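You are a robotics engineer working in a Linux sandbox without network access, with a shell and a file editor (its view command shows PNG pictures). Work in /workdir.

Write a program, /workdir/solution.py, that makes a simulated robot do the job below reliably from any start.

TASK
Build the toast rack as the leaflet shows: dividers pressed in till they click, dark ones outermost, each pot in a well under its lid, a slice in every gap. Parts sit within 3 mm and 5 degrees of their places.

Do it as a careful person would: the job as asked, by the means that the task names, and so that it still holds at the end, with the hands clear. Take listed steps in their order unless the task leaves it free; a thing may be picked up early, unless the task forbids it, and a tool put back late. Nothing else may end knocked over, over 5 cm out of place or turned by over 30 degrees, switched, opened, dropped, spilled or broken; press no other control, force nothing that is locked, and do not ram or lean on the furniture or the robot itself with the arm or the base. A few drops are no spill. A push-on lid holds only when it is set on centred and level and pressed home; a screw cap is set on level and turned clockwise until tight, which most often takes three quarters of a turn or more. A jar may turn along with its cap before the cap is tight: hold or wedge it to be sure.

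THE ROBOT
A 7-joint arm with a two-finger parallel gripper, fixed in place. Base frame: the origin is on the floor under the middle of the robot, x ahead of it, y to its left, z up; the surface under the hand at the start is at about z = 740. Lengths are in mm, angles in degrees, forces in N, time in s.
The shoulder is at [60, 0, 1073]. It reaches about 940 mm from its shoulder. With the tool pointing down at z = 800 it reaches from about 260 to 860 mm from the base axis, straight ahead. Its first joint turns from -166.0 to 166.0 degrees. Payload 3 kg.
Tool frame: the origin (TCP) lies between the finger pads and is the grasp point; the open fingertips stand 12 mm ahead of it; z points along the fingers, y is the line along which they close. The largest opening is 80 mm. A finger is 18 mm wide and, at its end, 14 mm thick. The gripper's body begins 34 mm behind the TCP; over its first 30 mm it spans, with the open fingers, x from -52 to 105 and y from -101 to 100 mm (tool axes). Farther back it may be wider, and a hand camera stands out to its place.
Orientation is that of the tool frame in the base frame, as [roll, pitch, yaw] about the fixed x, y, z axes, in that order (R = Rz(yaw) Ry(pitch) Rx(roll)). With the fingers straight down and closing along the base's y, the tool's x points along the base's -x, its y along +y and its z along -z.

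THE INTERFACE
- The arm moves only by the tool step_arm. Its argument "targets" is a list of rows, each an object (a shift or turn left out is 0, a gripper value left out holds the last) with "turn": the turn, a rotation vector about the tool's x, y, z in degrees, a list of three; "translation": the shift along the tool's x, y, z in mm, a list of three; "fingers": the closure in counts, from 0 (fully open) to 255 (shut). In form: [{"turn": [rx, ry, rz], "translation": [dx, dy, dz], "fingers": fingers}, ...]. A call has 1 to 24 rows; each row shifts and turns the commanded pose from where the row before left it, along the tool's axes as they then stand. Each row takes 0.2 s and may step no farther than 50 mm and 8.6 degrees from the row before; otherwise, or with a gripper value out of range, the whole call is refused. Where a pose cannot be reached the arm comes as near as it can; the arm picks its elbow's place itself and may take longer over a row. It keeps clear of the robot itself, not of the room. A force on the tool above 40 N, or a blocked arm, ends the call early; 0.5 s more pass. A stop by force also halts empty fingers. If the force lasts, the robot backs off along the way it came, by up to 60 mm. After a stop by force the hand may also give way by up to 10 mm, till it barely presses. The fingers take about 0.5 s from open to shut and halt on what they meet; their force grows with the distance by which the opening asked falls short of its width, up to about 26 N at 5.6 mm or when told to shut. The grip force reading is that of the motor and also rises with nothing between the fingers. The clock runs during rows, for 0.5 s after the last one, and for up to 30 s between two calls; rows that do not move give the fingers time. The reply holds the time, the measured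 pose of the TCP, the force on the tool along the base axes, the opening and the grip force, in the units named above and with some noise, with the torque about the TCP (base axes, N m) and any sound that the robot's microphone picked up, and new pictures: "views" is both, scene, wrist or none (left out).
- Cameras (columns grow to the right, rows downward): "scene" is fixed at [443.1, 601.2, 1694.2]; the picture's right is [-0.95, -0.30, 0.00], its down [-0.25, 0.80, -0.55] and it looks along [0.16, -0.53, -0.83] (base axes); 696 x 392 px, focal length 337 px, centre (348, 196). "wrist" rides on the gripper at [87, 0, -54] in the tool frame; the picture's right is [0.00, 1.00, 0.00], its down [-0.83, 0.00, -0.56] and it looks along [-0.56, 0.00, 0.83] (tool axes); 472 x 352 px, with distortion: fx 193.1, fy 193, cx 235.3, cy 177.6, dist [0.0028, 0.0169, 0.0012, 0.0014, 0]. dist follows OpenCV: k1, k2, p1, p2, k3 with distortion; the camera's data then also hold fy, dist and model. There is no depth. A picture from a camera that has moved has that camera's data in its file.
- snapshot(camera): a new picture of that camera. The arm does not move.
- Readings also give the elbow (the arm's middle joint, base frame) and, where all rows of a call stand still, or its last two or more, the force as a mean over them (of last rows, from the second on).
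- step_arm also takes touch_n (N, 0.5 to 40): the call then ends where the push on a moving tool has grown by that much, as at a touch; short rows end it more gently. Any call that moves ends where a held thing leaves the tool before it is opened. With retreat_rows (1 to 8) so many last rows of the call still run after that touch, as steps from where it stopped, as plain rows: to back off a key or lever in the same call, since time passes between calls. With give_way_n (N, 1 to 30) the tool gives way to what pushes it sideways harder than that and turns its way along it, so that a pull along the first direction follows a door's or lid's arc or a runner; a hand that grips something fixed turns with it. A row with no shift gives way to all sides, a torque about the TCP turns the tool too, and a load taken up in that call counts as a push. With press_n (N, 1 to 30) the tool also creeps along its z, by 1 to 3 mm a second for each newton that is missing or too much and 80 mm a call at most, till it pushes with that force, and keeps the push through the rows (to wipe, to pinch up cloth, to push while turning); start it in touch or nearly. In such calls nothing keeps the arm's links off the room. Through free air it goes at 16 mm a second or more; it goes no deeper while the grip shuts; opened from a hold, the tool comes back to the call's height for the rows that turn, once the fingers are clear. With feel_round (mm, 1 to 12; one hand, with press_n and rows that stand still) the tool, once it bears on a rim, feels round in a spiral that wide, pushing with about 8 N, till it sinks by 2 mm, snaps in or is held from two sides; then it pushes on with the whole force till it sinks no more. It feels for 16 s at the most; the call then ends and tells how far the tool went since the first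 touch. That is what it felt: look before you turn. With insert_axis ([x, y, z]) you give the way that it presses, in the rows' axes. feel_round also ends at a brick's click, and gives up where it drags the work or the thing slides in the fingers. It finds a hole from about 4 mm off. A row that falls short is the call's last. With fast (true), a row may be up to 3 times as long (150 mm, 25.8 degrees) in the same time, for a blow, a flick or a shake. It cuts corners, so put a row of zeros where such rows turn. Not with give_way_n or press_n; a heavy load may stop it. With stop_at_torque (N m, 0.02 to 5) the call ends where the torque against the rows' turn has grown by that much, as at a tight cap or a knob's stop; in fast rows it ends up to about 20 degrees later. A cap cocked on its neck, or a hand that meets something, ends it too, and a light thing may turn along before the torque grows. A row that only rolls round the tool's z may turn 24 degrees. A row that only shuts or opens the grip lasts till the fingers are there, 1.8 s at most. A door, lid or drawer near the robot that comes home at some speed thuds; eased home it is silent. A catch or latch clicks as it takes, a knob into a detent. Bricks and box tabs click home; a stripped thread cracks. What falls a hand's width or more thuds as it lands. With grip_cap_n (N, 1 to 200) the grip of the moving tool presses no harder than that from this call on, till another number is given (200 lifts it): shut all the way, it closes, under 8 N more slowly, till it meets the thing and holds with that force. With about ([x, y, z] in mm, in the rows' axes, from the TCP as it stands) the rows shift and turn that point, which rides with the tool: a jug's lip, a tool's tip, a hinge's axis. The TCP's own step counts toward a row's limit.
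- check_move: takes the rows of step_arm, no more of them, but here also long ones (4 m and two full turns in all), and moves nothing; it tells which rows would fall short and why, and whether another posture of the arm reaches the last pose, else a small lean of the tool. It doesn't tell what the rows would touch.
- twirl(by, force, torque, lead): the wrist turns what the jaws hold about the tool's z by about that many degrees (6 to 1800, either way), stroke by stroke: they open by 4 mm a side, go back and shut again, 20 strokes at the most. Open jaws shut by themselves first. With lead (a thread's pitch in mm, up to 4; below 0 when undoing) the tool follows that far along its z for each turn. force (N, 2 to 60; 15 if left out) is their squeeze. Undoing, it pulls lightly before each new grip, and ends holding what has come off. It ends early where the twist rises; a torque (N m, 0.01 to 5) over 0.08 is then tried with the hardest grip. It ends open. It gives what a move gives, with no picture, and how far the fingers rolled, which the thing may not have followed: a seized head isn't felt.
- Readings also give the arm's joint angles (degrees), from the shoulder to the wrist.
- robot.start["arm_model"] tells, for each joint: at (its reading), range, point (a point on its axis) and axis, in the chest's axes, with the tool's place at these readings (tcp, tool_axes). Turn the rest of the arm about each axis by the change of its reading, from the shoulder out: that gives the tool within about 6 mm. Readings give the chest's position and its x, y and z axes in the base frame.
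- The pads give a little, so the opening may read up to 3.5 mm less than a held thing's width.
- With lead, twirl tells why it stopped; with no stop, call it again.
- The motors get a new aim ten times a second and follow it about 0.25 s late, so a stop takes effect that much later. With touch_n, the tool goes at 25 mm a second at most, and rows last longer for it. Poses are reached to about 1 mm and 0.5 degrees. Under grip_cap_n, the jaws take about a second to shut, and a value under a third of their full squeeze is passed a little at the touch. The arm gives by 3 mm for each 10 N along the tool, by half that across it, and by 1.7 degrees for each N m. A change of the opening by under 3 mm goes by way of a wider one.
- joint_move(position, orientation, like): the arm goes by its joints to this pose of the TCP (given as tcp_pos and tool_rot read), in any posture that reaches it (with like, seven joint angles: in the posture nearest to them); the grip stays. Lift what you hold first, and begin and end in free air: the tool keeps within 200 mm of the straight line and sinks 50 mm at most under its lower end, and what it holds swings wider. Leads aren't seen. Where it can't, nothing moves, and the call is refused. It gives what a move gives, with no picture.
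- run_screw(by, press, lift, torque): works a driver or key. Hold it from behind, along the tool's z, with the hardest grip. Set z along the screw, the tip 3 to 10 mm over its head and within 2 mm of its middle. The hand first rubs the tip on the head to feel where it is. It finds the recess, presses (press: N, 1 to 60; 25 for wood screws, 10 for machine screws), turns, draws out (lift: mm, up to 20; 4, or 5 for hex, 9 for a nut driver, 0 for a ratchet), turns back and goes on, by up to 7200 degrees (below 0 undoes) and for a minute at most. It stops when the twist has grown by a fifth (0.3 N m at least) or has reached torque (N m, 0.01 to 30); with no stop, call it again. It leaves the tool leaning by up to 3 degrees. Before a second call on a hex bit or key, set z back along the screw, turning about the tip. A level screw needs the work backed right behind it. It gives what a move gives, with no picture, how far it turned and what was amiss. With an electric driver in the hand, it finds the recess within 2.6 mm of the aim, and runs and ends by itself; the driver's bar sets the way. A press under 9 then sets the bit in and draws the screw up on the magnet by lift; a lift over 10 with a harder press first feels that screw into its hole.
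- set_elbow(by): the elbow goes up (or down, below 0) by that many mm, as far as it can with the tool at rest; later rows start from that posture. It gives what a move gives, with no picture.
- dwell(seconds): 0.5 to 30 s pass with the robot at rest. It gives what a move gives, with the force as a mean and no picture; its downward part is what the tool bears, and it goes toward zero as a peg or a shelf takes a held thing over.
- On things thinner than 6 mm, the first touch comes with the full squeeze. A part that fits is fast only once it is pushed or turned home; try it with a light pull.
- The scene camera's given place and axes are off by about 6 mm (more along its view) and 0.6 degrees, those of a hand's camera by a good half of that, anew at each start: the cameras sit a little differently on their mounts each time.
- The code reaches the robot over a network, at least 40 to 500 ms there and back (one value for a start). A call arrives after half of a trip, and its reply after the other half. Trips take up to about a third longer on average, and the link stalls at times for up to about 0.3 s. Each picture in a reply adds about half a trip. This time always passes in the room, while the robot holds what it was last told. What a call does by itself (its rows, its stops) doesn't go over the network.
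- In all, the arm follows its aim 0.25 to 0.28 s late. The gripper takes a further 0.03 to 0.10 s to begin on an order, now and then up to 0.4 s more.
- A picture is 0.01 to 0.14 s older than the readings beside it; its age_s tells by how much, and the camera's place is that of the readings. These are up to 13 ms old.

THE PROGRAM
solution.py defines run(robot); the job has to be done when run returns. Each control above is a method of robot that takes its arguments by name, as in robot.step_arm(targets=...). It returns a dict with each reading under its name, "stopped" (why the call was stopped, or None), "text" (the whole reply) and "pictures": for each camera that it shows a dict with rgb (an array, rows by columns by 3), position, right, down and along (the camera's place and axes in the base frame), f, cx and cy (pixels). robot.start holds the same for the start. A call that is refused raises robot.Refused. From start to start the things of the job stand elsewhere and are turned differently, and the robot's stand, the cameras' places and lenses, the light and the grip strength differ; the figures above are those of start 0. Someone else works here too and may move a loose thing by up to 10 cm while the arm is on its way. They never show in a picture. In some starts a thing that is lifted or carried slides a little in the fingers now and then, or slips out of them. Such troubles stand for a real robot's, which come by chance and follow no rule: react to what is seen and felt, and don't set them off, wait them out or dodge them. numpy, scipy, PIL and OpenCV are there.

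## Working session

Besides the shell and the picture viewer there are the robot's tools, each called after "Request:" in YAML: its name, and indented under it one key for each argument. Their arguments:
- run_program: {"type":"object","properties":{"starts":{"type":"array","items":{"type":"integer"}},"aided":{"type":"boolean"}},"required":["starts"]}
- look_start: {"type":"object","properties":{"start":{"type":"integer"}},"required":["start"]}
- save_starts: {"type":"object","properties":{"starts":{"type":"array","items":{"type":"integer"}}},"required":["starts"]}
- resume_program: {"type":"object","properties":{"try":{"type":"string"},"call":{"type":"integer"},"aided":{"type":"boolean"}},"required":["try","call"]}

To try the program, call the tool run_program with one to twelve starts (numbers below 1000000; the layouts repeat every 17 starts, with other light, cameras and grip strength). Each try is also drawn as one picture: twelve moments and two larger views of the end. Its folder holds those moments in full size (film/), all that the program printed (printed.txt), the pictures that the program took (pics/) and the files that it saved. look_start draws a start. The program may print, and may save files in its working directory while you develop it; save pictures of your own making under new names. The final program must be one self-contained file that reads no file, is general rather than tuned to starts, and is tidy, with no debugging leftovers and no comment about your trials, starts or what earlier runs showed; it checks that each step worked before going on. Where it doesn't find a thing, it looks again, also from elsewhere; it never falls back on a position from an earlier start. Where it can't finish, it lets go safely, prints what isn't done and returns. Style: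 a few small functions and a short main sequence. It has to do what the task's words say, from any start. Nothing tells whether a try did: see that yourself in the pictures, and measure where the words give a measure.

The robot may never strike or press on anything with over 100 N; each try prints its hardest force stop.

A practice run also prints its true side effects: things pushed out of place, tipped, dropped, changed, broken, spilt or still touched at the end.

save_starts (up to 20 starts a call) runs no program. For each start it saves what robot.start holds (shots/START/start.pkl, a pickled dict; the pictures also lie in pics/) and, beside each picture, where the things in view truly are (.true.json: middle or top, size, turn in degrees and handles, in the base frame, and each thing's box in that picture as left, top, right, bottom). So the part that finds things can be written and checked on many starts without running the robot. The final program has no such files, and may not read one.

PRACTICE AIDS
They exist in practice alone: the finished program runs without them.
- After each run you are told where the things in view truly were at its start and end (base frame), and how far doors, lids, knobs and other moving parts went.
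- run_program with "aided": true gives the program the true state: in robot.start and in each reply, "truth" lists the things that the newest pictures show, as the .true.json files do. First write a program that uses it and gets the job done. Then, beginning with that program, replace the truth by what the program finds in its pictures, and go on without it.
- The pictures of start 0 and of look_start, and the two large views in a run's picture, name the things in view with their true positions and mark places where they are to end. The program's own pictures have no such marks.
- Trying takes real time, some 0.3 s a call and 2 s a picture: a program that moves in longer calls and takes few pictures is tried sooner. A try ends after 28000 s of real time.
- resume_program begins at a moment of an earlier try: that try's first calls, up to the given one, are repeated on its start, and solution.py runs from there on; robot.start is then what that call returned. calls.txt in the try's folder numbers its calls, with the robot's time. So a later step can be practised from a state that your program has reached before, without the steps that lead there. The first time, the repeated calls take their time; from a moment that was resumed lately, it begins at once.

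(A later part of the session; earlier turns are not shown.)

```bash
cd /workdir/dev; cat p_view.py p_search.py
```

```text
# ---------------------------------------------------------------- pictures

class View:
    """An undistorted picture and its camera, with the fingers masked out."""

    def __init__(self, picture, tool, opening, mount, white):
        picture = {"fy": picture["f"], "dist": [0] * 5, **picture}
        self.lens = np.array([[picture["f"], 0, picture["cx"]], [0, picture["fy"], picture["cy"]], [0, 0, 1]])
        self.pose = np.eye(4)
        self.pose[:3] = np.transpose([picture[key] for key in ("right", "down", "along", "position")])
        self.pose, self.white = self.pose @ mount, white
        rgb = np.float32(picture["rgb"])
        maps = cv2.initUndistortRectifyMap(self.lens, np.array(picture["dist"], float), None, self.lens,
                                           rgb.shape[1::-1], cv2.CV_32FC1)
        self.rgb = np.maximum(cv2.remap(rgb, *maps, cv2.INTER_CUBIC, borderMode=cv2.BORDER_REPLICATE), 0)
        self.clear = cv2.remap(np.pad(np.ones_like(rgb[6:-20, 4:-4, 0]), ((6, 20), (4, 4))), *maps, cv2.INTER_NEAREST)
        for side in (-1, 1):
            finger = lattice([-13, 13], side * (opening / 2 + np.array([-3, 22])), [15, -34])
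            cv2.fillConvexPoly(self.clear, cv2.convexHull(np.int32(self.pixels(carry(tool, finger)))), 0)

    @property
    def eye(self):
        return self.pose[:3, 3]

    def pixels(self, points):
        rays = (points - self.eye) @ (self.pose[:3, :3] @ self.lens.T)
        return rays[..., :2] / np.maximum(rays[..., 2:], 1e-3)

    def across(self, points, tangents):
        """Unit normals of edges in the picture."""
        step = unit(self.pixels(points + tangents) - self.pixels(points))
        return step[..., ::-1] * [-1, 1]


def sample(image, pixels):
    flat = np.float32(pixels).reshape(-1, 1, 2)
    values = [cv2.remap(image, flat[i:i + 30000], None, cv2.INTER_LINEAR) for i in range(0, len(flat), 30000)]
    return np.concatenate(values or [[]]).reshape(pixels.shape[:-1] + image.shape[2:])


def hidden(points, eye, solids):
    """Which points lie behind a solid."""
    result = np.zeros(len(points), bool)
    for _, planes in solids:
        near, far = (p @ planes[:, :3].T + planes[:, 3] + 0.4 for p in (eye, points))
        crossing = near / (near - far + 1e-9)
        result |= np.where(near > far, crossing, 0).max(1) < np.where(near <= far, crossing, 1).min(1).clip(max=1)
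    return result


def facing(edges, eye):
    """Which edge samples show from the eye, or from several, and which of them lie on an outline."""
    first, second = (eye @ edges[:, i, :3].T > (edges[:, i] * edges[:, 0]).sum(1) for i in (2, 3))
    fold = (edges[:, 2] * edges[:, 3]).sum(1)
    return (first != second) | (first & ((fold < 0.7) | (fold > 0.9999))), first != second


def visible_edges(shape, view, solids):
    edges = shape.edges[facing(shape.edges, view.eye)[0]]
    edges = edges[sample(view.clear, view.pixels(edges[:, 0, :3])) > 0.99]
    return edges[~hidden(edges[:, 0, :3], view.eye, shape.solids + solids)]


def match_edges(edges, view, reach):
    """Finds the picture's edge near each sample.

    A row holds the point, the pixels gained per mm that it moves, the pixels missing and a weight,
    which is higher for edges that run in a rare direction.
    """
    points = edges[:, 0, :3]
    pixels, across = view.pixels(points), view.across(points, edges[:, 1, :3])
    steps = np.arange(-reach - 2, reach + 2.1, 0.5)
    probes = pixels[:, None] + steps[:, None] * across[:, None]
    profile = sample(view.rgb, probes)
    slope = ndimage.gaussian_filter1d(profile, 1.2, axis=1, order=1, mode="nearest")
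    strength = np.linalg.norm(slope / (profile.mean(1, keepdims=True) + 15), axis=2) * sample(view.clear, probes)
    left, middle, right = strength[:, 2:-4], strength[:, 3:-3], strength[:, 4:-2]
    merit = (middle > np.maximum(left, right)) * middle / (middle + 0.1) * np.exp(-(steps[3:-3] / reach) ** 2)
    best = np.arange(len(points)), merit.argmax(1)
    miss = (steps[3:-3] + 0.25 * (right - left) / np.maximum(2 * middle - left - right, 1e-6))[best]
    gain = np.transpose([((view.pixels(points + axis) - pixels) * across).sum(1) for axis in np.eye(3)])
    parallels = ((across @ across.T) ** 8).sum(1) + 2
    return np.column_stack([points, gain, miss, merit[best] * (0.5 * len(points) / parallels) ** 0.7])[merit[best] > 0]


def levers(matches, frame):
    """Pixels gained per mm and per degree that the points move about the frame's axes."""
    points, gain = matches[:, :3], matches[:, 3:6]
    return np.hstack([gain @ frame[:3, :3], np.radians(np.cross(points - frame[:3, 3], gain) @ frame[:3, :3])])


def robust_step(gains, matches, slack, so_far, tolerance):
    """Least squares that discounts outliers and keeps the whole correction within about its slack."""
    gains, miss, merit = gains * slack, matches[:, 6], matches[:, 7]
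    step = np.zeros(len(slack))
    for scale in (3 * tolerance, 1.5 * tolerance, tolerance, tolerance):
        weighted = gains.T * merit / (1 + ((miss - gains @ step) / scale) ** 2) ** 2
        step = np.linalg.solve(weighted @ gains + np.eye(len(slack)), weighted @ miss - so_far / np.maximum(slack, 1e-9))
    return step * slack


def motion(step):
    return shift(*step[:3]) @ turn(*step[3:])


def fit(shape, pose, views, solids, slack, reaches=(10, 8, 5, 3, 2)):
    """Moves the shape, along and about its own axes, onto the edges in the pictures."""
    so_far = np.zeros(6)
    for reach in reaches:
        placed = shape.at(pose)
        matches = np.vstack([match_edges(visible_edges(placed, v, solids), v, reach) for v in views])
        step = robust_step(levers(matches, pose), matches, np.array(slack), so_far, reach / 2)
        pose, so_far = pose @ motion(step), so_far + step
    return pose


def calibrate(shape, pose, views, solids):
    """Finds how the camera sits on its mount from several views of one thing, and corrects the views."""
    mount, so_far, slack = np.eye(4), np.zeros(12), np.array([*FLAT, 3, 3, 3, 0.5, 0.5, 0.5])
    for reach in (8, 6, 4, 3, 2, 2, 2):
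        found = [match_edges(visible_edges(shape.at(pose), v, solids), v, reach) for v in views]
        gains = np.vstack([np.hstack([levers(m, pose), -levers(m, v.pose)]) for m, v in zip(found, views)])
        step = robust_step(gains, np.vstack(found), slack, so_far, reach / 2)
        pose, mount, so_far = pose @ motion(step[:6]), mount @ motion(step[6:]), so_far + step
        for view in views:
            view.pose = view.pose @ motion(step[6:])
    return pose, mount


# ---------------------------------------------------------------- searching

def ramp(values, low, high):
    return np.clip((values - low) / (high - low), 0, 1)


def tint(view, colour):
    """How much each pixel looks like that material, from 0 to 1."""
    red, green, blue = cv2.split((cv2.GaussianBlur(view.rgb, (0, 0), 0.7) + 3) / view.white)
    warm, sunny = np.log(red / green), np.log(green / blue)
    light = ramp(sunny - 1.45 * warm, -0.025, 0.025) * ramp(sunny, 0.12, 0.2) * ramp(sunny, 0.7, 0.5) * ramp(red, 0.3, 0.45)
    dark = ramp(red, 0.56, 0.42) * ramp(sunny - warm, 0.1, 0) * ramp(warm - sunny, 0.4, 0.25)
    return {
        "white": ramp(np.hypot(warm, sunny), 0.25, 0.15) * ramp(red, 0.35, 0.5),
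        "wood": ramp(warm, 0.08, 0.14) * ramp(warm, 0.46, 0.4) * ramp(red, 0.3, 0.4),
        "light": light, "dark": dark, "divider": np.maximum(light, dark),
        "toast": ramp(red * (warm + sunny), 0.55, 0.75) * ramp(warm - 0.4 * sunny, 0, 0.08),
        "jam": ramp(warm - 1.2 * sunny, 0.15, 0.35),
        "honey": ramp(sunny - 1.8 * warm, 0.05, 0.3) * ramp(warm, 0, 0.1),
    }[colour]


def clue_maps(view, colour, blur):
    """Per pixel: the doubled direction of edges, the slope of the material's tint, and the tint."""
    logs = cv2.GaussianBlur(np.log(view.rgb + 15), (0, 0), 0.8)
    dy, dx = np.gradient(logs, axis=(0, 1))
    grain = np.dstack([(dx * dx - dy * dy).sum(2), (2 * dx * dy).sum(2)]) / ((dx * dx + dy * dy).sum(2) + 0.006)[..., None]
    material = tint(view, colour)
    slope = np.dstack(np.gradient(material)[::-1])
    return cv2.GaussianBlur(np.dstack([grain * (1 + blur / 4), slope * 2.5 * (0.5 + blur)]), (0, 0), blur), material


def skyline(view, solids):
    """Per pixel: how far below the camera things still show, for the fingers and the solids in the way."""
    depth = 1000 * view.clear
    for corners, _ in sorted(solids, key=lambda solid: solid[0][:, 2].max()):
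        outline = view.pixels(corners)
        if np.abs(outline).max() < 5000:
            cv2.fillConvexPoly(depth, cv2.convexHull(np.int32(outline + 0.5)), view.eye[2] - corners[:, 2].max() + 5)
    return cv2.erode(depth * view.clear, np.ones((3, 3)))


def scorer(shape, colour, views, solids, blur):
    """A function that tells for many poses of the shape how well each agrees with the pictures."""
    middle = np.append(shape.middle, 1)
    edges = shape.edges[RANDOM.permutation(len(shape.edges))[:int(700 / blur)]]
    maps = [(*clue_maps(view, colour, blur), skyline(view, solids)) for view in views]

    def scores(poses):
        total, count, expected = np.zeros((3, len(poses)))
        for view, (clues, material, depth) in zip(views, maps):
            shown, outline = facing(edges, np.einsum("kij,ki->kj", poses[:, :3, :3], view.eye - poses[:, :3, 3]))
            expected += shown.sum(1) / len(views)
            points = np.moveaxis(poses[:, :3] @ edges[:, 0].T, 1, 2)[shown]
            pixels = view.pixels(points)
            free = sample(depth, np.round(pixels)) > abs(view.eye[2] - points[:, 2])
            pose, edge = (index[free] for index in np.nonzero(shown))
            points, pixels, axes = points[free], pixels[free], poses[pose, :3, :3]
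            nx, ny = view.across(points, np.einsum("nij,nj->ni", axes, edges[edge, 1, :3])).T
            ox, oy = (view.pixels(points + np.einsum("nij,nj->ni", axes, edges[:, 2:, :3].sum(1)[edge])) - pixels).T
            cos, sin, gx, gy = sample(clues, pixels).T
            inward = -np.sign(nx * ox + ny * oy) * (nx * gx + ny * gy) * outline[pose, edge]
            filled = sample(material, 0.7 * pixels + 0.3 * view.pixels(poses[:, :3] @ middle)[pose]) - 1
            total += np.bincount(pose, cos * (nx * nx - ny * ny) + sin * 2 * nx * ny + inward + 0.5 * filled, len(poses))
            count += np.bincount(pose, minlength=len(poses))
        return total / (count + 0.12 * len(views) * expected)

    return lambda poses: np.concatenate([scores(poses[i:i + 2000]) for i in range(0, len(poses), 2000)])


def jitter(spread, count):
    """Random small motions."""
    steps = RANDOM.normal(size=(count, 6)) * spread
    poses = np.tile(np.eye(4), (count, 1, 1))
    poses[:, :3, :3], poses[:, :3, 3] = Rotation.from_rotvec(steps[:, 3:], degrees=True).as_matrix(), steps[:, :3]
    return poses


def search(shape, colour, guesses, views, solids, slack, doubt=lambda poses: 0):
    """Climbs from the best guesses, from coarse to fine; gives the best score and its pose."""
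    middle, radius = shape.middle, np.linalg.norm(shape.points.std(0))
    for blur, keep, strides in ((4, 80, (10, 7, 5)), (2, 30, (5, 3, 2)), (1, 6, ())):
        scores = scorer(shape, colour, views, solids, blur)
        guesses = guesses[np.argsort(doubt(guesses) - scores(guesses))[:keep]]
        for stride in strides:
            spread = stride * np.repeat([0.7, 40 / radius], 3) * np.sign(slack)
            moves = shift(*middle) @ np.vstack([[np.eye(4)], jitter(spread, 24)]) @ shift(*-middle)
            trials = np.concatenate(guesses[:, None] @ moves)
            best = (scores(trials) - doubt(trials)).reshape(-1, len(moves)).argmax(1)
            guesses = trials[np.arange(len(best)) * len(moves) + best]
    poses = np.array([fit(shape, pose, views, solids, slack, (3, 2, 2)) for pose in guesses])
    marks = scores(poses) - doubt(poses)
    return marks.max(), poses[marks.argmax()]


def plan_view(colour, views, height):
    """The share of that material on a level plane, cell by cell."""
    cells = lattice(*[np.arange(-1200, 1200, 5.0)] * 2, [height]).reshape(480, 480, 3)
    shown = sum(sample(np.dstack([tint(v, colour) * v.clear, v.clear]), v.pixels(cells)) for v in views)
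    return cells, shown[..., 0] / (shown[..., 1] + 0.3)


def table_outline(views):
    cells, share = plan_view("wood", views, TABLE_Z)
    patches, _ = ndimage.label(ndimage.binary_opening(share > 0.6, iterations=4))
    largest = patches == np.bincount(patches.ravel())[1:].argmax() + 1
    return ConvexHull(cells[largest][:, :2]).equations


def inside(outline, points):
    """How far the points lie inside a convex outline."""
    return -(points[..., :2] @ outline[:, :2].T + outline[:, 2]).max(-1)


def likely_spots(colour, views, height, size, count, prior):
    """Random places at that height, drawn where the pictures show a patch of that material and size."""
    cells, share = plan_view(colour, views, height)
    patch = cv2.GaussianBlur(share, (0, 0), size / 20) - cv2.GaussianBlur(share, (0, 0), size / 6)
    weight = ((np.maximum(patch, 0) ** 3 + 1e-4) * prior(cells)).ravel()
    return RANDOM.choice(cells.reshape(-1, 3), count, p=weight / weight.sum())


def spun(spots, attitudes):
    """Poses at the spots, each in one of the attitudes and turned at random about the vertical."""
    poses = jitter([2, 2, 0, 0, 0, 1000], len(spots)) @ RANDOM.choice(attitudes, len(spots))
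    poses[:, :3, 3] += spots
    return poses


def brightest_white(views):
    colours = np.vstack([view.rgb[view.clear > 0][::7] for view in views])
    return np.median(colours[colours[:, 2] >= np.percentile(colours[:, 2], 96)], axis=0)


def relief(solids, margin):
    """A function that gives the height of the tallest thing within the margin of points."""
    cell, corners = max(1.5, margin / 8), np.vstack([c[:, :2] for c, _ in solids] or [(0, 0)])
    origin = corners.min(0) - margin - 40
    heights = np.full(np.int32((corners.max(0) + margin + 40 - origin) / cell)[::-1], TABLE_Z, np.float32)
    for corners, planes in solids:
        outline = cv2.convexHull(np.int32(np.round((corners[:, :2] - origin) / cell)))
        x, y, width, length = cv2.boundingRect(outline)
        rows, columns = np.nonzero(cv2.fillConvexPoly(np.zeros((length, width), np.uint8), outline - [x, y], 1))
        roofs = planes[planes[:, 2] > 0.15]
        tops = -((np.transpose([columns + x, rows + y]) * cell + origin) @ roofs[:, :2].T + roofs[:, 3]) / roofs[:, 2]
        heights[rows + y, columns + x] = np.maximum(heights[rows + y, columns + x], tops.min(1).clip(max=corners[:, 2].max()))
    brush = cv2.getStructuringElement(cv2.MORPH_ELLIPSE, (2 * round(abs(margin) / cell) + 1,) * 2)
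    heights = (cv2.dilate if margin > 0 else cv2.erode)(heights, brush)

    def height_at(points):
        index = np.int32((points[..., :2] - origin) / cell + 0.5).clip(0, np.subtract(heights.shape[::-1], 1))
        return heights[index[..., 1], index[..., 0]]

    return height_at


def headroom(poses, points, height_at):
    """For each pose, how far its points stay above the relief."""
    gaps = [[]]
    for i in range(0, len(poses), 1000):
        placed = points @ poses[i:i + 1000, :3, :3].transpose(0, 2, 1) + poses[i:i + 1000, None, :3, 3]
        gaps.append((placed[..., 2] - height_at(placed)).min(1))
    return np.concatenate(gaps)


def hollowness(pot_pose, views):
    """Positive where the pictures show an open mouth at the pot's top: darker than the rim round it."""
    evidence = []
    for view in views:
        if unit(view.eye - carry(pot_pose, [0, 0, 48])) @ pot_pose[:3, 2] > 0.3:
            rim, core = (view.pixels(carry(pot_pose, np.insert(arc(r), 2, 47.5, axis=1))) for r in (22.3, 17))
            clear = sample(view.clear, rim) > 0.99
            evidence += list(np.log((sample(view.rgb, rim)[clear, 0] + 5) / (sample(view.rgb, core)[clear, 0] + 5)))
    return np.median(evidence) - 0.2 if evidence else 0.0


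def colours_at(points, views):
    return np.vstack([sample(v.rgb, v.pixels(points))[sample(v.clear, v.pixels(points)) > 0.99] for v in views])


def near(centre, radius):
    return lambda points: np.exp(-(np.linalg.norm(points[..., :2] - centre[:2], axis=-1) / radius) ** 4)


def seen_from_above(shape):
    """Leaves out the edges that a row of parts mostly hides from itself."""
    if len(shape.solids) < 4:
        return shape
    edges = shape.edges[shape.edges[:, 2:, 2].max(1) > 0.3]
    return Shape(edges[~hidden(edges[:, 0, :3], 300 * UP, shape.solids)], shape.solids)


def levelled(shape, pose, ground):
    """Stands a nearly level pose squarely on the ground, if that is flat."""
    axis = abs(pose[2, :3]).argmax()
    tilt = np.degrees(np.cross(pose[:3, axis] * np.sign(pose[2, axis]), UP))
    middle = carry(pose, shape.middle)
    level = shift(*middle) @ turn(*tilt) @ shift(*-middle) @ pose
    skin = carry(level, shape.skin)
    gap = (skin[:, 2] - ground(skin)).min()
    return shift(z=-gap) @ level if np.linalg.norm(tilt) < 9 and abs(gap) < 4 and np.ptp(ground(skin)) < 1 else pose
```

```bash
cd /workdir/dev; cat p_arm.py p_scene.py
```

```text
# ---------------------------------------------------------------- the arm

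HAND_BODY = np.vstack([lattice([-20, 0, 20], np.linspace(-66, 66, 8), [-34]),
                       lattice(np.linspace(-52, 48, 6), np.linspace(-101, 101, 11), [-42]),
                       lattice([-52, 0, 48], np.linspace(-101, 101, 7), [-80]),
                       lattice([68, 85, 103], [-30, -10, 10, 30], [-54]), lattice([120], [-30, 0, 30], [-80]),
                       np.insert(arc(70), 2, -115, axis=1)[::2], np.insert(arc(80), 2, -200, axis=1)[::2]])


def finger_points(opening):
    return np.vstack([lattice([-9, 0, 9], side * (opening / 2 + np.linspace(0, thickness, 3)), [z])
                      for side in (-1, 1) for z, thickness in ((12, 14), (-8, 14.5), (-20, 22))])


class Arm:
    """Moves the tool through absolute poses and keeps the last readings."""

    def __init__(self, robot):
        self.robot, self.state = robot, robot.start
        self.shoulder = np.add(robot.start["chest position"], robot.start["arm_model"]["point"][0])
        self.aim, self.held_width, self.clicks = self.pose, 0, 0

    @property
    def pose(self):
        pose = shift(*self.state["tcp_pos"])
        pose[:3, :3] = Rotation.from_euler("xyz", self.state["tool_rot"], degrees=True).as_matrix()
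        return pose

    @property
    def opening(self):
        return self.state["gripper_width"]

    @property
    def push(self):
        return self.state.get("mean force", self.state["wrist_force"])[2]

    def polar(self, heading, radius, height):
        return shift(*self.shoulder[:2], height) @ turn(z=heading) @ shift(radius)

    def heading(self, point):
        return bearing(point - self.shoulder)

    def posture(self, poses):
        """With the elbow up: the wrist's distance from the shoulder, its bend and the hand's twist."""
        x, y, z = np.einsum("...ij,...i->j...", poses[..., :3, :3], self.shoulder - poses[..., :3, 3])
        out, along = np.hypot(x, y) - WRIST_OFFSET, -z - WRIST_BEHIND_TCP
        span = np.hypot(out, along)
        corner = np.arccos(np.clip((FOREARM ** 2 + span ** 2 - UPPER_ARM ** 2) / (2 * FOREARM * span), -1, 1))
        return span, np.degrees(np.arctan2(out, along) - corner) - FOREARM_KINK, wrap(bearing((x, y)), -135)

    def strain(self, poses):
        """How awkward each tool pose is for the arm; infinite where it is out of reach."""
        span, bend, twist = self.posture(poses)
        sideways = (poses[..., :3, 2] * unit(np.cross(poses[..., :3, 3] - self.shoulder, UP))).sum(-1)
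        cost = (abs(twist) / 40 + 10 * sideways ** 2 + 4 * ramp(bend, 12, -24) + 4 * ramp(abs(span - 490), 170, 220)
                + 4 * ramp(abs(twist - 45), 135, 153))
        reached = (span > 270) & (span < 706) & (bend > -24) & (abs(twist - 45) < 153) & (poses[..., 2, 2] < -0.15)
        return np.where(reached, cost, np.inf)

    def within_reach(self, pose):
        """Draws a pose in or pushes it out until the wrist is at a workable distance from the shoulder."""
        outward = unit((pose[:3, 3] - self.shoulder) * [1, 1, 0])
        for _ in range(2):
            span = self.posture(pose)[0]
            pose = shift(*outward * (np.clip(span, 260, 712) - span)) @ pose
        return pose

    def path(self, start, goal, step):
        """Poses along the straight way, turning the way round that the wrist can."""
        a, b = start[:3, 3], goal[:3, 3]
        spin = self.posture(goal)[2] - self.posture(start)[2] + wrap(self.heading(b) - self.heading(a))
        tilt = turn_of(between(start, turn(z=-spin) @ goal))
        count = int(max(np.linalg.norm(b - a) / step, (abs(spin) + np.linalg.norm(tilt)) / 8)) + 1
        return [self.within_reach(moved_to(turn(z=t * spin) @ start @ turn(*t * tilt), a + t * (b - a)))
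                for t in np.arange(1, count + 1) / count]

    def note(self, reply):
        self.state = reply
        sounds = " ".join(line for line in reply["text"].splitlines() if line.startswith("heard"))
        self.clicks += sounds.count("snap") - sounds.count("pop")
        if self.opening < self.held_width - 5:
            self.aim, self.held_width = self.pose, 0
            raise Trouble("it slipped out of the fingers")

    def send(self, rows, **options):
        """Runs the rows; tells whether they all ran in full."""
        self.note(self.robot.step_arm(targets=rows, **options))
        done = not self.state["stopped"] and "out of reach" not in self.state["text"]
        if not done or "give_way_n" in options or "press_n" in options:
            self.aim = self.pose
        return done

    def move(self, *goals, step=42, rest=0, **options):
        rows = []
        for goal in goals:
            for pose in self.path(self.aim, goal, step):
                change = between(self.aim, pose)
                change[:3, 3] /= max(1, np.linalg.norm(change[:3, 3]) / 49)
                rows.append({"translation": change[:3, 3].tolist(), "turn": turn_of(change).tolist()})
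                self.aim = self.aim @ change
        rows += [{}] * rest
        return all(self.send(rows[i:i + 24], **options) for i in range(0, len(rows), 24))

    def lift(self, height, **options):
        return self.move(shift(z=height) @ self.aim, **options)

    def rise(self):
        if self.aim[2, 3] < SAFE_Z - 20:
            self.lift(SAFE_Z - self.aim[2, 3], step=25)

    def settle(self, goal, tolerance, point=(0, 0, 0)):
        """Corrects the aim until a point that rides with the tool is over its goal."""
        for _ in range(6):
            error = carry(goal, point) - carry(self.pose, point)
            tilt = turn_of(between(self.pose, goal))
            if np.hypot(*error[:2]) < tolerance and abs(error[2]) < 1.2 and abs(tilt).max() < 0.7 or self.push > 5:
                break
            drift = between(self.aim, self.pose)
            self.aim = self.aim @ share_of(drift, 0.5 if np.linalg.norm(drift[:3, 3]) < 4 else 1.0)
            self.move(goal, step=10)

    def wound_up(self):
        return abs(self.state["joint angles"][2]) > 35 or abs(self.state["joint angles"][4]) > 70

    def unwind(self):
        """Goes to a high, middling place and there takes the posture with the elbow up."""
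        heading = self.heading(self.pose[:3, 3])
        home = self.polar(heading, 540, TABLE_Z + 340)[:3, 3]
        self.move(shift(z=max(0, TABLE_Z + 260 - self.aim[2, 3])) @ self.aim, moved_to(self.aim, home))
        try:
            self.note(self.robot.joint_move(position=home.tolist(), orientation=[180, 0, wrap(heading + 180)],
                                            like=[heading, 5, 0, 110, 0, 25, 0]))
        except self.robot.Refused as refusal:
            raise Trouble(f"the arm cannot change its posture: {refusal}") from None
        self.aim = self.pose

    def relax(self):
        self.send([{}] * 5, give_way_n=1)

    def set_fingers(self, opening, **options):
        self.held_width = 0
        if abs(opening - self.opening) > 1:
            self.send([{"fingers": round(255 * (1 - min(opening, 80) / 80))}, {}, {}], **options)


# ---------------------------------------------------------------- the scene

@dataclass(eq=False)
class Thing:
    """Its place is in the frame of its holder (a board, the base or the arm), its seat in that of the base."""
    kind: Kind
    colour: str
    place: np.ndarray = None
    holder: object = None
    seat: np.ndarray = None

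    def __str__(self):
        return f"{self.colour} {self.kind.name}"

    @property
    def known(self):
        return self.place is not None and getattr(self.holder, "known", True)

    @property
    def pose(self):
        return self.holder.pose @ self.place if self.holder else self.place

    @property
    def middle(self):
        return carry(self.pose, self.kind.shape.middle)


class Scene:
    """What is known of the camera, the table and the things on it."""

    def __init__(self, arm):
        self.arm, self.mount, self.white, self.table = arm, np.eye(4), np.ones(3, np.float32), None
        self.overview = View(arm.state["pictures"]["scene"], arm.pose, arm.opening, self.mount, None)
        self.overview.white = brightest_white([self.overview])
        eye, sight = self.overview.eye, self.overview.pose[:3, 2]
        self.heading = arm.heading(eye + sight * (TABLE_Z - eye[2]) / sight[2])
        self.base, self.leaflet = Thing(BASE, "white"), Thing(LEAFLET, "white")
        self.comb, self.board = Thing(COMB, "divider"), Thing(BOARD, "toast")
        self.dividers = [Thing(DIVIDER, "light", shift(y=y), self.comb) for y in places(7)]
        self.slices = [Thing(SLICE, "toast", shift(y=y), self.board) for y in places(6)]
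        self.pots = [Thing(POT, colour, seat=shift(0, y, -WELL_DEPTH)) for colour, y in (("jam", WELL_Y), ("honey", -WELL_Y))]
        self.lids = [Thing(LID, pot.colour, seat=pot.seat @ shift(z=LID_SEAT)) for pot in self.pots]

    @property
    def parts(self):
        """In the leaflet's order."""
        return self.dividers + self.pots + self.lids + self.slices

    def solids(self, *left_out):
        return [solid for thing in [self.base, self.leaflet, self.comb, self.board] + self.parts
                if thing.known and thing not in left_out and thing.holder not in left_out
                for solid in thing.kind.shape.at(thing.pose).solids]

    def ground(self, margin, *left_out):
        return relief(self.solids(self.arm, *left_out), margin)

    def load_of(self, holder):
        return [part.kind.shape.at(part.place) for part in self.parts if part.holder is holder]

    def shape_of(self, thing):
        """A row is told by the parts in it, the base by its own edges."""
        return union(thing.kind.shape, *(unseen(load) if thing is self.base else load for load in self.load_of(thing)))

    def hand_points(self):
        return np.vstack([HAND_BODY, finger_points(self.arm.opening), *(load.skin for load in self.load_of(self.arm))])

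    def on_table(self, points):
        return inside(self.table, points) > 0

    def picture(self):
        picture = self.arm.robot.snapshot(camera="wrist")["pictures"]["wrist"]
        return View(picture, self.arm.pose, self.arm.opening, self.mount, self.white)


# ---------------------------------------------------------------- getting about

def skimming(poses, points, ground, lowest):
    """Sets the poses to the heights at which the points just clear the things, or else to the lowest allowed."""
    poses = np.array(poses)
    needed = poses[:, 2, 3] + 18 - headroom(poses, points, ground)
    poses[:, 2, 3] = np.maximum(ndimage.maximum_filter1d(needed, 3), lowest)
    return poses


def high_way(scene, goal):
    arm = scene.arm
    start, end = (shift(z=max(0, SAFE_Z - pose[2, 3])) @ pose for pose in (arm.aim, goal))
    poses = np.array([start] + arm.path(start, end, 40))
    return skimming(poses, scene.hand_points(), scene.ground(15), poses[:, 2, 3])


def low_way(scene, goal):
    """A way for a held part that keeps it near the table: round other things rather than over them."""
    arm, points, ground = scene.arm, scene.hand_points(), scene.ground(12)
    part = next(part for part in scene.parts if part.holder is arm)
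    aside, skin, ways = unit(np.cross(goal[:3, 3] - arm.aim[:3, 3], UP)), part.kind.shape.skin, []
    for out, into, bow in product((0, -1, 1), (0, -1, 1), (0, -70, 70, -140, 140)):
        first = shift(*out * (np.ptp(skin[:, 0]) + 27) * part.pose[:2, 0]) @ arm.aim
        last = shift(*into * (np.ptp(skin[:, 0]) / 2 + 77) * scene.base.pose[:2, 0]) @ goal
        across = arm.path(first, last, 25 - abs(bow) / 20)
        across = [shift(*aside * bow * np.sin(np.pi * i / len(across))) @ pose for i, pose in enumerate(across, 1)]
        way = skimming([arm.aim] + arm.path(arm.aim, first, 25) + across + arm.path(last, goal, 25), points, ground, 0)
        height = headroom(way @ part.place, skin, lambda _: TABLE_Z)
        brink = ramp(inside(scene.table, way[:, :3, 3]), 120, 0)
        ways.append(((1 + (height / 40) ** 2 + 20 * brink + np.minimum(arm.strain(way), 500) / 10).sum(), way))
    return min(ways, key=lambda way: way[0])[1]


def travel(scene, goal, way=high_way):
    arm = scene.arm
    for again in (False, True):
        if again or arm.wound_up() and not arm.held_width:
            arm.unwind()
        if arm.move(*way(scene, goal), goal, rest=1):
            return
        if "force" in str(arm.state["stopped"]):
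            break
    raise Trouble("the way was not free")
```

```bash
cd /workdir/dev; cat p_look.py p_job.py
```

```text
# ---------------------------------------------------------------- looking

def look(scene, target, heading, lean, distance):
    """A picture of the target, from as near to the wished direction as the arm can come."""
    changes = lattice(range(-90, 91, 10), np.arange(-35, 36, 5) - lean, (0, 40, 80, 120))
    poses = np.array([shift(*target) @ hand_down(heading + h, lean + l) @ shift(*-CAMERA_IN_TOOL - (distance + d) * SIGHT_IN_TOOL)
                      for h, l, d in changes])
    free = (headroom(poses, scene.hand_points(), scene.ground(15)) > 18) & (poses[:, 2, 3] > SAFE_Z - 15)
    costs = np.where(free, abs(changes) @ [0.1, 0.2, 0.03] + scene.arm.strain(poses) / 2, np.inf)
    if np.isinf(costs.min()):
        return []
    travel(scene, poses[costs.argmin()])
    return [scene.picture()]


def look_round(scene, target, sides=((-65, 5, 210), (0, 22, 210), (65, 5, 210))):
    scene.arm.rise()
    if not scene.arm.held_width:
        scene.arm.set_fingers(80)
    heading = scene.arm.heading(target) + RANDOM.uniform(-12, 12)
    return [view for side, *rest in sides for view in look(scene, target, heading + side, *rest)] or [scene.picture()]


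def sweep(scene, number):
    """Pictures of the whole table; each number takes them from other places."""
    radius, height, lean, offset = ((570, 350, 14, 0), (690, 300, 14, 12), (480, 330, 26, -8))[number % 3]
    views = []
    for side in (-60, -30, 0, 30, 60):
        travel(scene, scene.arm.polar(scene.heading + offset + side, radius, TABLE_Z + height) @ hand_down(0, lean))
        views.append(scene.picture())
    return views


def judge(scene, thing, pose, views, slack):
    """Fits the thing near a pose, with a slack along and about the room's axes; gives the score and the pose."""
    centre, solids = shift(*carry(pose, thing.kind.shape.middle)), scene.solids(thing)
    shape = scene.shape_of(thing).at(between(centre, pose))
    fitted = fit(shape, centre, views, solids, slack)
    return scorer(seen_from_above(shape), thing.colour, views, solids, 1)(fitted[None])[0], fitted @ between(centre, pose)


def confirm(scene, thing, views, tolerance=5.5):
    """Tells whether the pictures show the thing where it is thought to be, and follows the base as it creeps."""
    score, pose = judge(scene, thing, thing.pose, views, NUDGE)
    there = score > GLIMPSED and np.linalg.norm(carry(pose, thing.kind.shape.middle) - thing.middle) < tolerance
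    if there and thing is scene.base:
        thing.place = thing.place @ share_of(between(thing.pose, pose), 0.4)
    return there


def find_holder(scene, holder, views):
    """Finds the base, the comb or the toast's board, along with the parts in it."""
    shape, solids = seen_from_above(scene.shape_of(holder)), scene.solids(holder)
    floor, top = TABLE_Z - holder.kind.shape.points[:, 2].min(), 0.85 * shape.points[:, 2].max()
    slips = np.array([shift(x, y) @ turn(z=z) for x, y, z in lattice((-8, 0, 8), places(5), (0,) if holder.known else (0, 180))])
    for attempt in range(3):
        if attempt:
            views += sweep(scene, attempt)
        if holder.known:
            guesses = holder.pose @ np.vstack([[UPRIGHT], jitter([50, 50, 0, 0, 0, 15], 8000)])
        else:
            spots = likely_spots(holder.colour, views, floor + top, 140, 8000, near(scene.arm.polar(scene.heading, 500, 0)[:3, 3], 650))
            guesses = spun(spots, [shift(z=-top)])
        pose = search(shape, holder.colour, guesses, views, solids, FLAT)[1]
        score, pose = search(shape, holder.colour, pose @ slips, views, solids, FLAT)
        if score > HOLDER_SEEN:
            holder.place = pose
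            return
    raise Trouble(f"the {holder} is not to be seen")


def spot(scene, part, views, prior):
    """The likeliest pose of a part that may lie any way up, and its score."""
    shape, skin, solids = part.kind.shape, part.kind.shape.skin, scene.solids(part)
    below, beside = relief(solids, -3), relief(solids, 3)

    def doubt(poses):
        sunk_or_afloat = np.maximum(-headroom(poses, skin, below), headroom(poses, skin, beside))
        return 0.375 * ramp(sunk_or_afloat, 2, 27) + 0.2 * ramp(headroom(poses, skin, lambda _: TABLE_Z), 30, 50)

    tilts = [*jitter([0, 0, 0, 18, 18, 0], 50), *[UPRIGHT] * 50]
    attitudes = [tilt @ fall @ shift(*-shape.middle) for fall in part.kind.falls for tilt in tilts]
    count = 6000 if part.kind.spins is ROUND else 30000
    guesses = spun(likely_spots(part.colour, views, TABLE_Z + 22, np.ptp(skin[:, 0]), count, prior), attitudes)
    guesses[:, 2, 3] -= headroom(guesses, skin, below)
    pose = search(shape, part.colour, guesses, views, solids, FREE, doubt)[1]
    twins = [shift(*shape.middle) @ turn(y=y) @ turn(z=z) @ shift(*-shape.middle) for y in (0, 90, 180, 270) for z in (0, 180)]
    score, pose = search(shape, part.colour, pose @ np.array(twins * 3), views, solids, FREE, doubt)
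    return score, levelled(shape, pose, below)


def examine(scene, part, views):
    """Places the part as close pictures of its supposed place show it; gives the score."""
    seat, middle = scene.base.pose @ part.seat, part.kind.shape.middle
    score, pose = spot(scene, part, views, near(part.middle, 70))
    if part.kind is POT:
        pose = max(pose, pose @ shift(z=48) @ turn(y=180), key=lambda pot: hollowness(pot, views))
    seat_score, at_seat = judge(scene, part, seat, views, FREE)
    if (seat_score > max(score - 0.1, SEATED_SEEN) and at_seat[2, 2] > np.cos(np.radians(5))
            and np.linalg.norm(carry(at_seat, middle) - carry(seat, middle)) < part.kind.tolerance):
        part.place, part.holder = part.seat, scene.base
        return 1.0
    part.place, part.holder = pose, None
    return score


def find(scene, part):
    """Looks where the part was last known, then wherever else something like it shows, until it shows clearly."""
    views, tried, best = [], [], (0, None)
    for attempt in range(6):
        tried.append(near(part.middle, 30))
        close = look_round(scene, part.middle * [1, 1, 0] + (TABLE_Z + 30) * UP)
        score = examine(scene, part, close)
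        best = max(best, (score, part.place), key=lambda found: found[0])
        if best[0] > PART_SEEN - 0.04 * attempt:
            part.place = best[1]
            return
        views += close + (sweep(scene, attempt // 2) if attempt % 2 else [])
        part.place = spot(scene, part, views, lambda cells: scene.on_table(cells) * (1 - np.max([t(cells) for t in tried], 0)))[1]
    raise Missing(f"the {part} is not to be seen")


# ---------------------------------------------------------------- the survey

def calibrate_on_base(scene, views):
    """Finds the camera's true mount and its white from the marble, and the base's exact place."""
    base = scene.base
    views += look_round(scene, base.pose[:3, 3], ((-80, 10, 230), (0, -15, 250), (0, 30, 200), (90, 10, 230), (170, 0, 230)))
    pose, scene.mount = calibrate(BASE.shape, base.pose, views, [])
    base.place = min(pose, pose @ turn(z=180), key=lambda p: abs(scene.arm.posture(p @ hand_down(0))[2] - 15))
    marble = carry(pose, lattice((-50, -40, 40, 50), range(-170, 171, 10), [0]))
    scene.white[:] = np.percentile(colours_at(marble, views), 75, axis=0)


def assign_seats(scene):
    """Dark dividers go outermost. Parts nearest to the base go first, to the seats farthest from them."""
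    base = scene.base
    for row in scene.dividers, scene.slices:
        row.sort(key=lambda part: (part.colour == "dark", np.linalg.norm(part.middle - base.middle)))
    for group, offsets in (scene.dividers[:5], places(5)), (scene.dividers[5:], places(7)[::6]), (scene.slices, places(6)):
        nearest_first = sorted(offsets, key=lambda y: np.linalg.norm(carry(base.pose, [0, y, 0]) - group[0].middle))
        for part, y in zip(group, reversed(nearest_first)):
            part.seat = shift(y=y)


def survey(scene):
    scene.arm.set_fingers(80)
    views = sweep(scene, 0)
    scene.white[:] = brightest_white(views)
    find_holder(scene, scene.base, views)
    calibrate_on_base(scene, views[:])
    scene.table = table_outline(views)
    for row in scene.board, scene.comb:
        find_holder(scene, row, views)
    guesses = scene.arm.polar(scene.heading, 820, TABLE_Z) @ jitter([100, 200, 0, 0, 0, 12], 15000)
    scene.leaflet.place = search(LEAFLET.shape, "white", guesses, views + [scene.overview] * 3, scene.solids(), FLAT)[1]
    for row in scene.board, scene.comb:
        shape = scene.shape_of(row)
        tops = carry(row.pose, lattice([0], (-70, 0, 70), [shape.points[:, 2].max()]))
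        close = [view for top in tops for view in look(scene, top, scene.arm.heading(row.pose[:3, 3]), 15, 200)]
        row.place = fit(shape, row.pose, close, scene.solids(row), FLAT, (5, 3, 2, 2))
    for divider in sorted(scene.dividers, key=lambda part: np.median(colours_at(carry(part.pose, DIVIDER_CREST), close)))[:2]:
        divider.colour = "dark"
    assign_seats(scene)
    views += close
    for part in sorted(scene.pots + scene.lids, key=lambda part: -spot(scene, part, views, scene.on_table)[0]):
        score, part.place = spot(scene, part, views, scene.on_table)
        if score < PART_SEEN:
            find(scene, part)


# ---------------------------------------------------------------- planning

def hand_costs(scene, part, tools, openings):
    """How awkward or tight each tool pose is at the part; infinite where the hand does not fit."""
    costs = (scene.arm.strain(tools) + scene.arm.strain(shift(z=55) @ tools)) / 2 + 12 * (1 + tools[..., 2, 2])
    for margin, penalty, with_fingers in (7.5, np.inf, False), (-1.5, np.inf, True), (1.5, 3, True), (7.5, 2, True):
        ground = scene.ground(margin, part)
        for opening in set(openings):
            chosen = np.isfinite(costs) & np.equal(openings, opening)
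            gaps = headroom(tools[chosen], finger_points(opening) if with_fingers else HAND_BODY, ground)
            costs[chosen] += np.where(gaps < (0.5 if with_fingers else 2.5), penalty, 0)
    return costs


def grip_costs(scene, part, poses, rolls=UPRIGHT):
    """A table over the part's poses and its grips: the tool poses and their costs."""
    grips = part.kind.grips
    tools = (poses[:, None] @ np.array([grip.pose for grip in grips]) @ rolls).reshape(-1, len(grips), 4, 4)
    return tools, hand_costs(scene, part, tools, [grip.opening for grip in grips]) + [grip.cost / 2 for grip in grips]


def resting_places(scene, part):
    """Poses on free parts of the table where the part may be set down for a new grip, and their costs."""
    grounds, spots = [scene.ground(margin, part) for margin in (40, 70, 100, 130)], []
    for radius in (440, 520, 600):
        ring = np.array([scene.arm.polar(scene.heading + side, radius, TABLE_Z)[:3, 3] for side in range(-70, 71, 3)])
        crowding = sum(ground(ring) > TABLE_Z + 1 for ground in grounds) + 6 * ramp(inside(scene.table, ring), 130, 30)
        best = np.argmin(crowding + np.linalg.norm(ring - part.middle, axis=1) / 500)
        spots.append((ring[best], crowding[best] ** 3))
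    options = list(product(spots, ROUND, part.kind.rests))
    poses = np.array([shift(*spot) @ turn(z=z) @ rest @ shift(*-part.kind.shape.middle) for (spot, _), z, (rest, _) in options])
    poses[:, 2, 3] -= headroom(poses, part.kind.shape.skin, lambda _: TABLE_Z)
    return poses, np.array([REGRIP_COST + crowding + risk for (_, crowding), _, (_, risk) in options])


def plan(scene, part):
    """The first move on the cheapest way to the seat: the grip, the tool's pose and the part's goal, or None."""
    kind, rolls = part.kind, np.array([0, -12, 12, -24, 24])
    spins = np.array([turn(z=z) for z in kind.spins])
    picks, taking = grip_costs(scene, part, part.pose @ spins, np.array([[[turn(x=roll)]] for roll in rolls]))
    taking += np.repeat(abs(rolls) / 2, len(spins))[:, None]
    goals = scene.base.pose @ part.seat @ spins
    slants = [np.degrees(np.arccos(-grip.pose[2, 2])) * 0.4 if grip.width == kind.grips[0].width else np.inf for grip in kind.grips]
    placing = seating = grip_costs(scene, part, goals)[1] + slants
    if (taking.min(0) + seating.min(0)).min() > REGRIP_COST:
        rests, stops = resting_places(scene, part)
        goals, resting = np.vstack([goals, rests]), grip_costs(scene, part, rests)[1]
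        for _ in range(3):
            placing = np.vstack([seating, resting + (stops + (resting + placing.min(0)).min(1))[:, None]])
    costs = taking.min(0) + placing.min(0)
    best = costs.argmin()
    if np.isfinite(costs[best]):
        return kind.grips[best], picks[taking[:, best].argmin(), best], goals[placing[:, best].argmin()]
    return None


# ---------------------------------------------------------------- handling

def clear_of(part, tool):
    """The tool pose drawn back, upward along the fingers' faces, until the fingertips are over the part."""
    back = unit(UP - tool[2, 1] * tool[:3, 1])
    height = ((carry(part.pose, part.kind.shape.skin) - tool[:3, 3]) @ back).max()
    return shift(*back * (height + 32)) @ tool


def pick_up(scene, part, grip, tool, wary):
    arm = scene.arm
    arm.set_fingers(grip.opening)
    travel(scene, clear_of(part, tool))
    if wary and not confirm(scene, part, [scene.picture()]):
        raise Trouble("it is not where it was")
    arm.settle(clear_of(part, tool), 1.2)
    if not arm.move(tool, step=5, touch_n=4) and np.linalg.norm(between(tool, arm.pose)[:3, 3]) > 3:
        raise Trouble("the fingers met something on the way down")
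    arm.settle(tool, 1.0)
    arm.set_fingers(0, grip_cap_n=part.kind.squeeze)
    if abs(arm.opening + 1 - grip.width) > 4.5:
        arm.set_fingers(grip.opening)
        raise Trouble("the fingers did not close on it")
    part.place, part.holder = shift(*between(arm.pose, tool)[:3, 3] * [1, 0, 1]) @ np.linalg.inv(grip.pose), arm
    arm.held_width = arm.opening


def check_hold(scene, part, view):
    """Corrects the part's place in the hand if the picture shows that it has slid. A plate's height is left to touch."""
    tool, is_round = scene.arm.pose, part.kind.spins is ROUND
    seen = fit(part.kind.shape.at(part.place), tool, [view], [], (3, 0.3, 5, 0.3, 2 * is_round, 0.3)) @ part.place
    slide = between(part.pose, seen) if is_round else shift(between(part.pose, seen)[0, 3])
    if np.linalg.norm(slide[:3, 3]) > 2:
        part.place = part.place @ slide


def bring(scene, part, goal):
    """Carries the part to a little over its goal; gives a picture from there."""
    travel(scene, shift(z=part.kind.depth + 18) @ goal @ np.linalg.inv(part.place), low_way)
    view = scene.picture()
    check_hold(scene, part, view)
    return view


def hold_at(arm, part, pose):
    tool = pose @ np.linalg.inv(part.place)
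    arm.move(tool, step=10)
    arm.settle(tool, 0.6, part.place[:3, 3])


def enter(scene, part, seat):
    """Feels for the seat's mouth round where the pictures put it; tells whether the part went in."""
    arm, clicks = scene.arm, scene.arm.clicks
    for x, y in (0, 0), (2, 0), (-2, 0), (0, 2), (0, -2), (4, 0), (-4, 0):
        hold_at(arm, part, scene.base.pose @ seat @ shift(x, y, part.kind.depth + 3))
        if arm.lift(-7.5, step=1.5, rest=3, touch_n=12) and arm.push < 5.5 or arm.clicks > clicks:
            return True
        early = between(scene.base.pose @ seat, part.pose)[2, 3] - part.kind.depth
        part.place = part.place @ shift(z=-early * (early > 2))
        arm.move(shift(z=4) @ arm.pose)
    return False


def insert(scene, part, seat):
    """Sets the held part into its seat; tells whether it went down far enough."""
    arm, base = scene.arm, scene.base
    if not (confirm(scene, base, [bring(scene, part, base.pose @ seat)]) and enter(scene, part, seat)):
        find_holder(scene, base, look_round(scene, base.middle))
        bring(scene, part, base.pose @ seat)
        if not enter(scene, part, seat):
            raise Trouble("it does not go in")
    home = (base.pose @ seat @ np.linalg.inv(part.place))[2, 3]
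    if part.kind is SLICE and arm.lift(home + 9 - arm.aim[2, 3], step=5, touch_n=4):
        hold_at(arm, part, base.pose @ seat @ shift(z=9))
    if part.kind in (DIVIDER, LID):
        arm.relax()
        arm.lift(home - 4 - arm.aim[2, 3], step=2, rest=3, touch_n=15)
        arm.move(arm.pose)
        arm.relax()
    else:
        arm.lift(home - 8 - arm.aim[2, 3], step=1, touch_n=2.5)
    return arm.pose[2, 3] - home < part.kind.depth / 2


def set_down(scene, part, goal):
    bring(scene, part, goal)
    hold_at(scene.arm, part, shift(z=9) @ goal)
    scene.arm.lift(-16, step=1, touch_n=2)


def release(scene, part, opening):
    part.place, part.holder = part.pose, None
    scene.arm.set_fingers(opening)
    scene.arm.move(clear_of(part, scene.arm.aim), step=12, rest=1)


def press(scene, point, tool, force):
    """Sets the shut fingertips on a point from above and pushes."""
    scene.arm.set_fingers(0, grip_cap_n=25)
    travel(scene, moved_to(tool, point + 27 * UP))
    scene.arm.lift(-35, step=2, touch_n=force)


def click_home(scene):
    """Presses the dividers in the base, the newest first, until a click has been heard for each."""
    seated = [divider for divider in scene.dividers if divider.holder is scene.base]
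    for divider in reversed(seated):
        if scene.arm.clicks < len(seated):
            press(scene, carry(divider.pose, DIVIDER_CREST).mean(0), divider.pose @ hand_down(0), 18)
    scene.arm.clicks = len(seated)


def drag(scene, part):
    """Slides a part that cannot be gripped where it lies into the open, under the shut fingertips."""
    skin, below, round_about = carry(part.pose, part.kind.shape.skin), scene.ground(-1.5, part), scene.ground(22, part)
    start = np.append(part.middle[:2], relief(part.kind.shape.at(part.pose).solids, 9)(part.middle))
    tools, options = np.array([shift(*start + 12 * UP) @ hand_down(heading) for heading in ROUND]), []
    for heading, length in product(ROUND, (40, 70, 100, 140)):
        slides = np.linspace(0, length, 12)[:, None] * turn(z=heading)[:3, 0]
        trail = skin + slides[:, None]
        climb = max(0, (below(trail) - trail[..., 2]).max())
        slides[:, 2] = np.linspace(0, min(0, below(trail[-1]).max() + 12 - start[2]), 12)
        costs = hand_costs(scene, part, np.array([shift(*slide) @ tools for slide in slides[::11]]), [0]).sum(0)
        cost = costs.min() + 3 * climb + length / 30 + 10 * (np.ptp(round_about(trail[-1])) > 1)
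        options.append((cost + 50 * ramp(inside(scene.table, trail[-1]).min(), 60, 0), tools[costs.argmin()], slides[-1]))
    cost, tool, slide = min(options, key=lambda option: option[0] + RANDOM.uniform(0, 3))
    if np.isinf(cost):
        raise Trouble("the hand cannot get at it")
    press(scene, start, tool, 3)
    scene.arm.move(shift(*slide[:2]) @ scene.arm.aim, step=6, press_n=5)
    part.place, part.holder = shift(*slide[:2]) @ part.pose, None


def advance(scene, part, wary):
    """Takes the part to its seat, or one move nearer to that."""
    move = plan(scene, part)
    if not move:
        drag(scene, part)
        return
    grip, tool, goal = move
    pick_up(scene, part, grip, tool, wary)
    seat = between(scene.base.pose, goal)
    if not np.allclose(seat[:3, 3], part.seat[:3, 3], atol=1):
        set_down(scene, part, goal)
        release(scene, part, grip.opening)
        return
    deep_enough = insert(scene, part, seat)
    release(scene, part, grip.opening)
    part.place, part.holder, views = part.seat, scene.base, [scene.picture()]
    if not (deep_enough and confirm(scene, part, views, part.kind.tolerance)):
        part.place, part.holder = part.pose, None
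    confirm(scene, scene.base, views)


def let_go(scene, part):
    """Ends a move that went wrong: what is still held is set down on whatever is below."""
    arm = scene.arm
    with suppress(Trouble):
        if arm.held_width:
            arm.lift(TABLE_Z - arm.aim[2, 3], step=5, touch_n=3)
            release(scene, part, arm.opening + 9)
    if part.holder is arm:
        part.place, part.holder = part.pose, None
    arm.rise()


def install(scene, part):
    """Works on a part until it sits in the base, looking afresh after every move and every mishap."""
    mishaps = 0
    for _ in range(14):
        try:
            if part.holder and mishaps:
                find_holder(scene, part.holder, look_round(scene, part.middle))
            if not part.holder or mishaps > 2:
                find(scene, part)
            if part.holder is not scene.base:
                advance(scene, part, wary=mishaps % 2 == 0)
            if part.holder is scene.base:
                if part.kind is not SLICE:
                    click_home(scene)
                return
        except Trouble as trouble:
            print(f"{part}: {trouble}")
            mishaps += 1
            let_go(scene, part)
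            if isinstance(trouble, Missing):
                return


def run(robot):
    scene = Scene(Arm(robot))
    try:
        survey(scene)
        for part in scene.parts:
            install(scene, part)
    except Trouble as trouble:
        print(trouble)
    scene.arm.lift(max(0, SAFE_Z + 80 - scene.arm.aim[2, 3]))
    left = [str(part) for part in scene.parts if part.holder is not scene.base]
    print("Not in place: " + ", ".join(left) if left else "The toast rack is built.")
```

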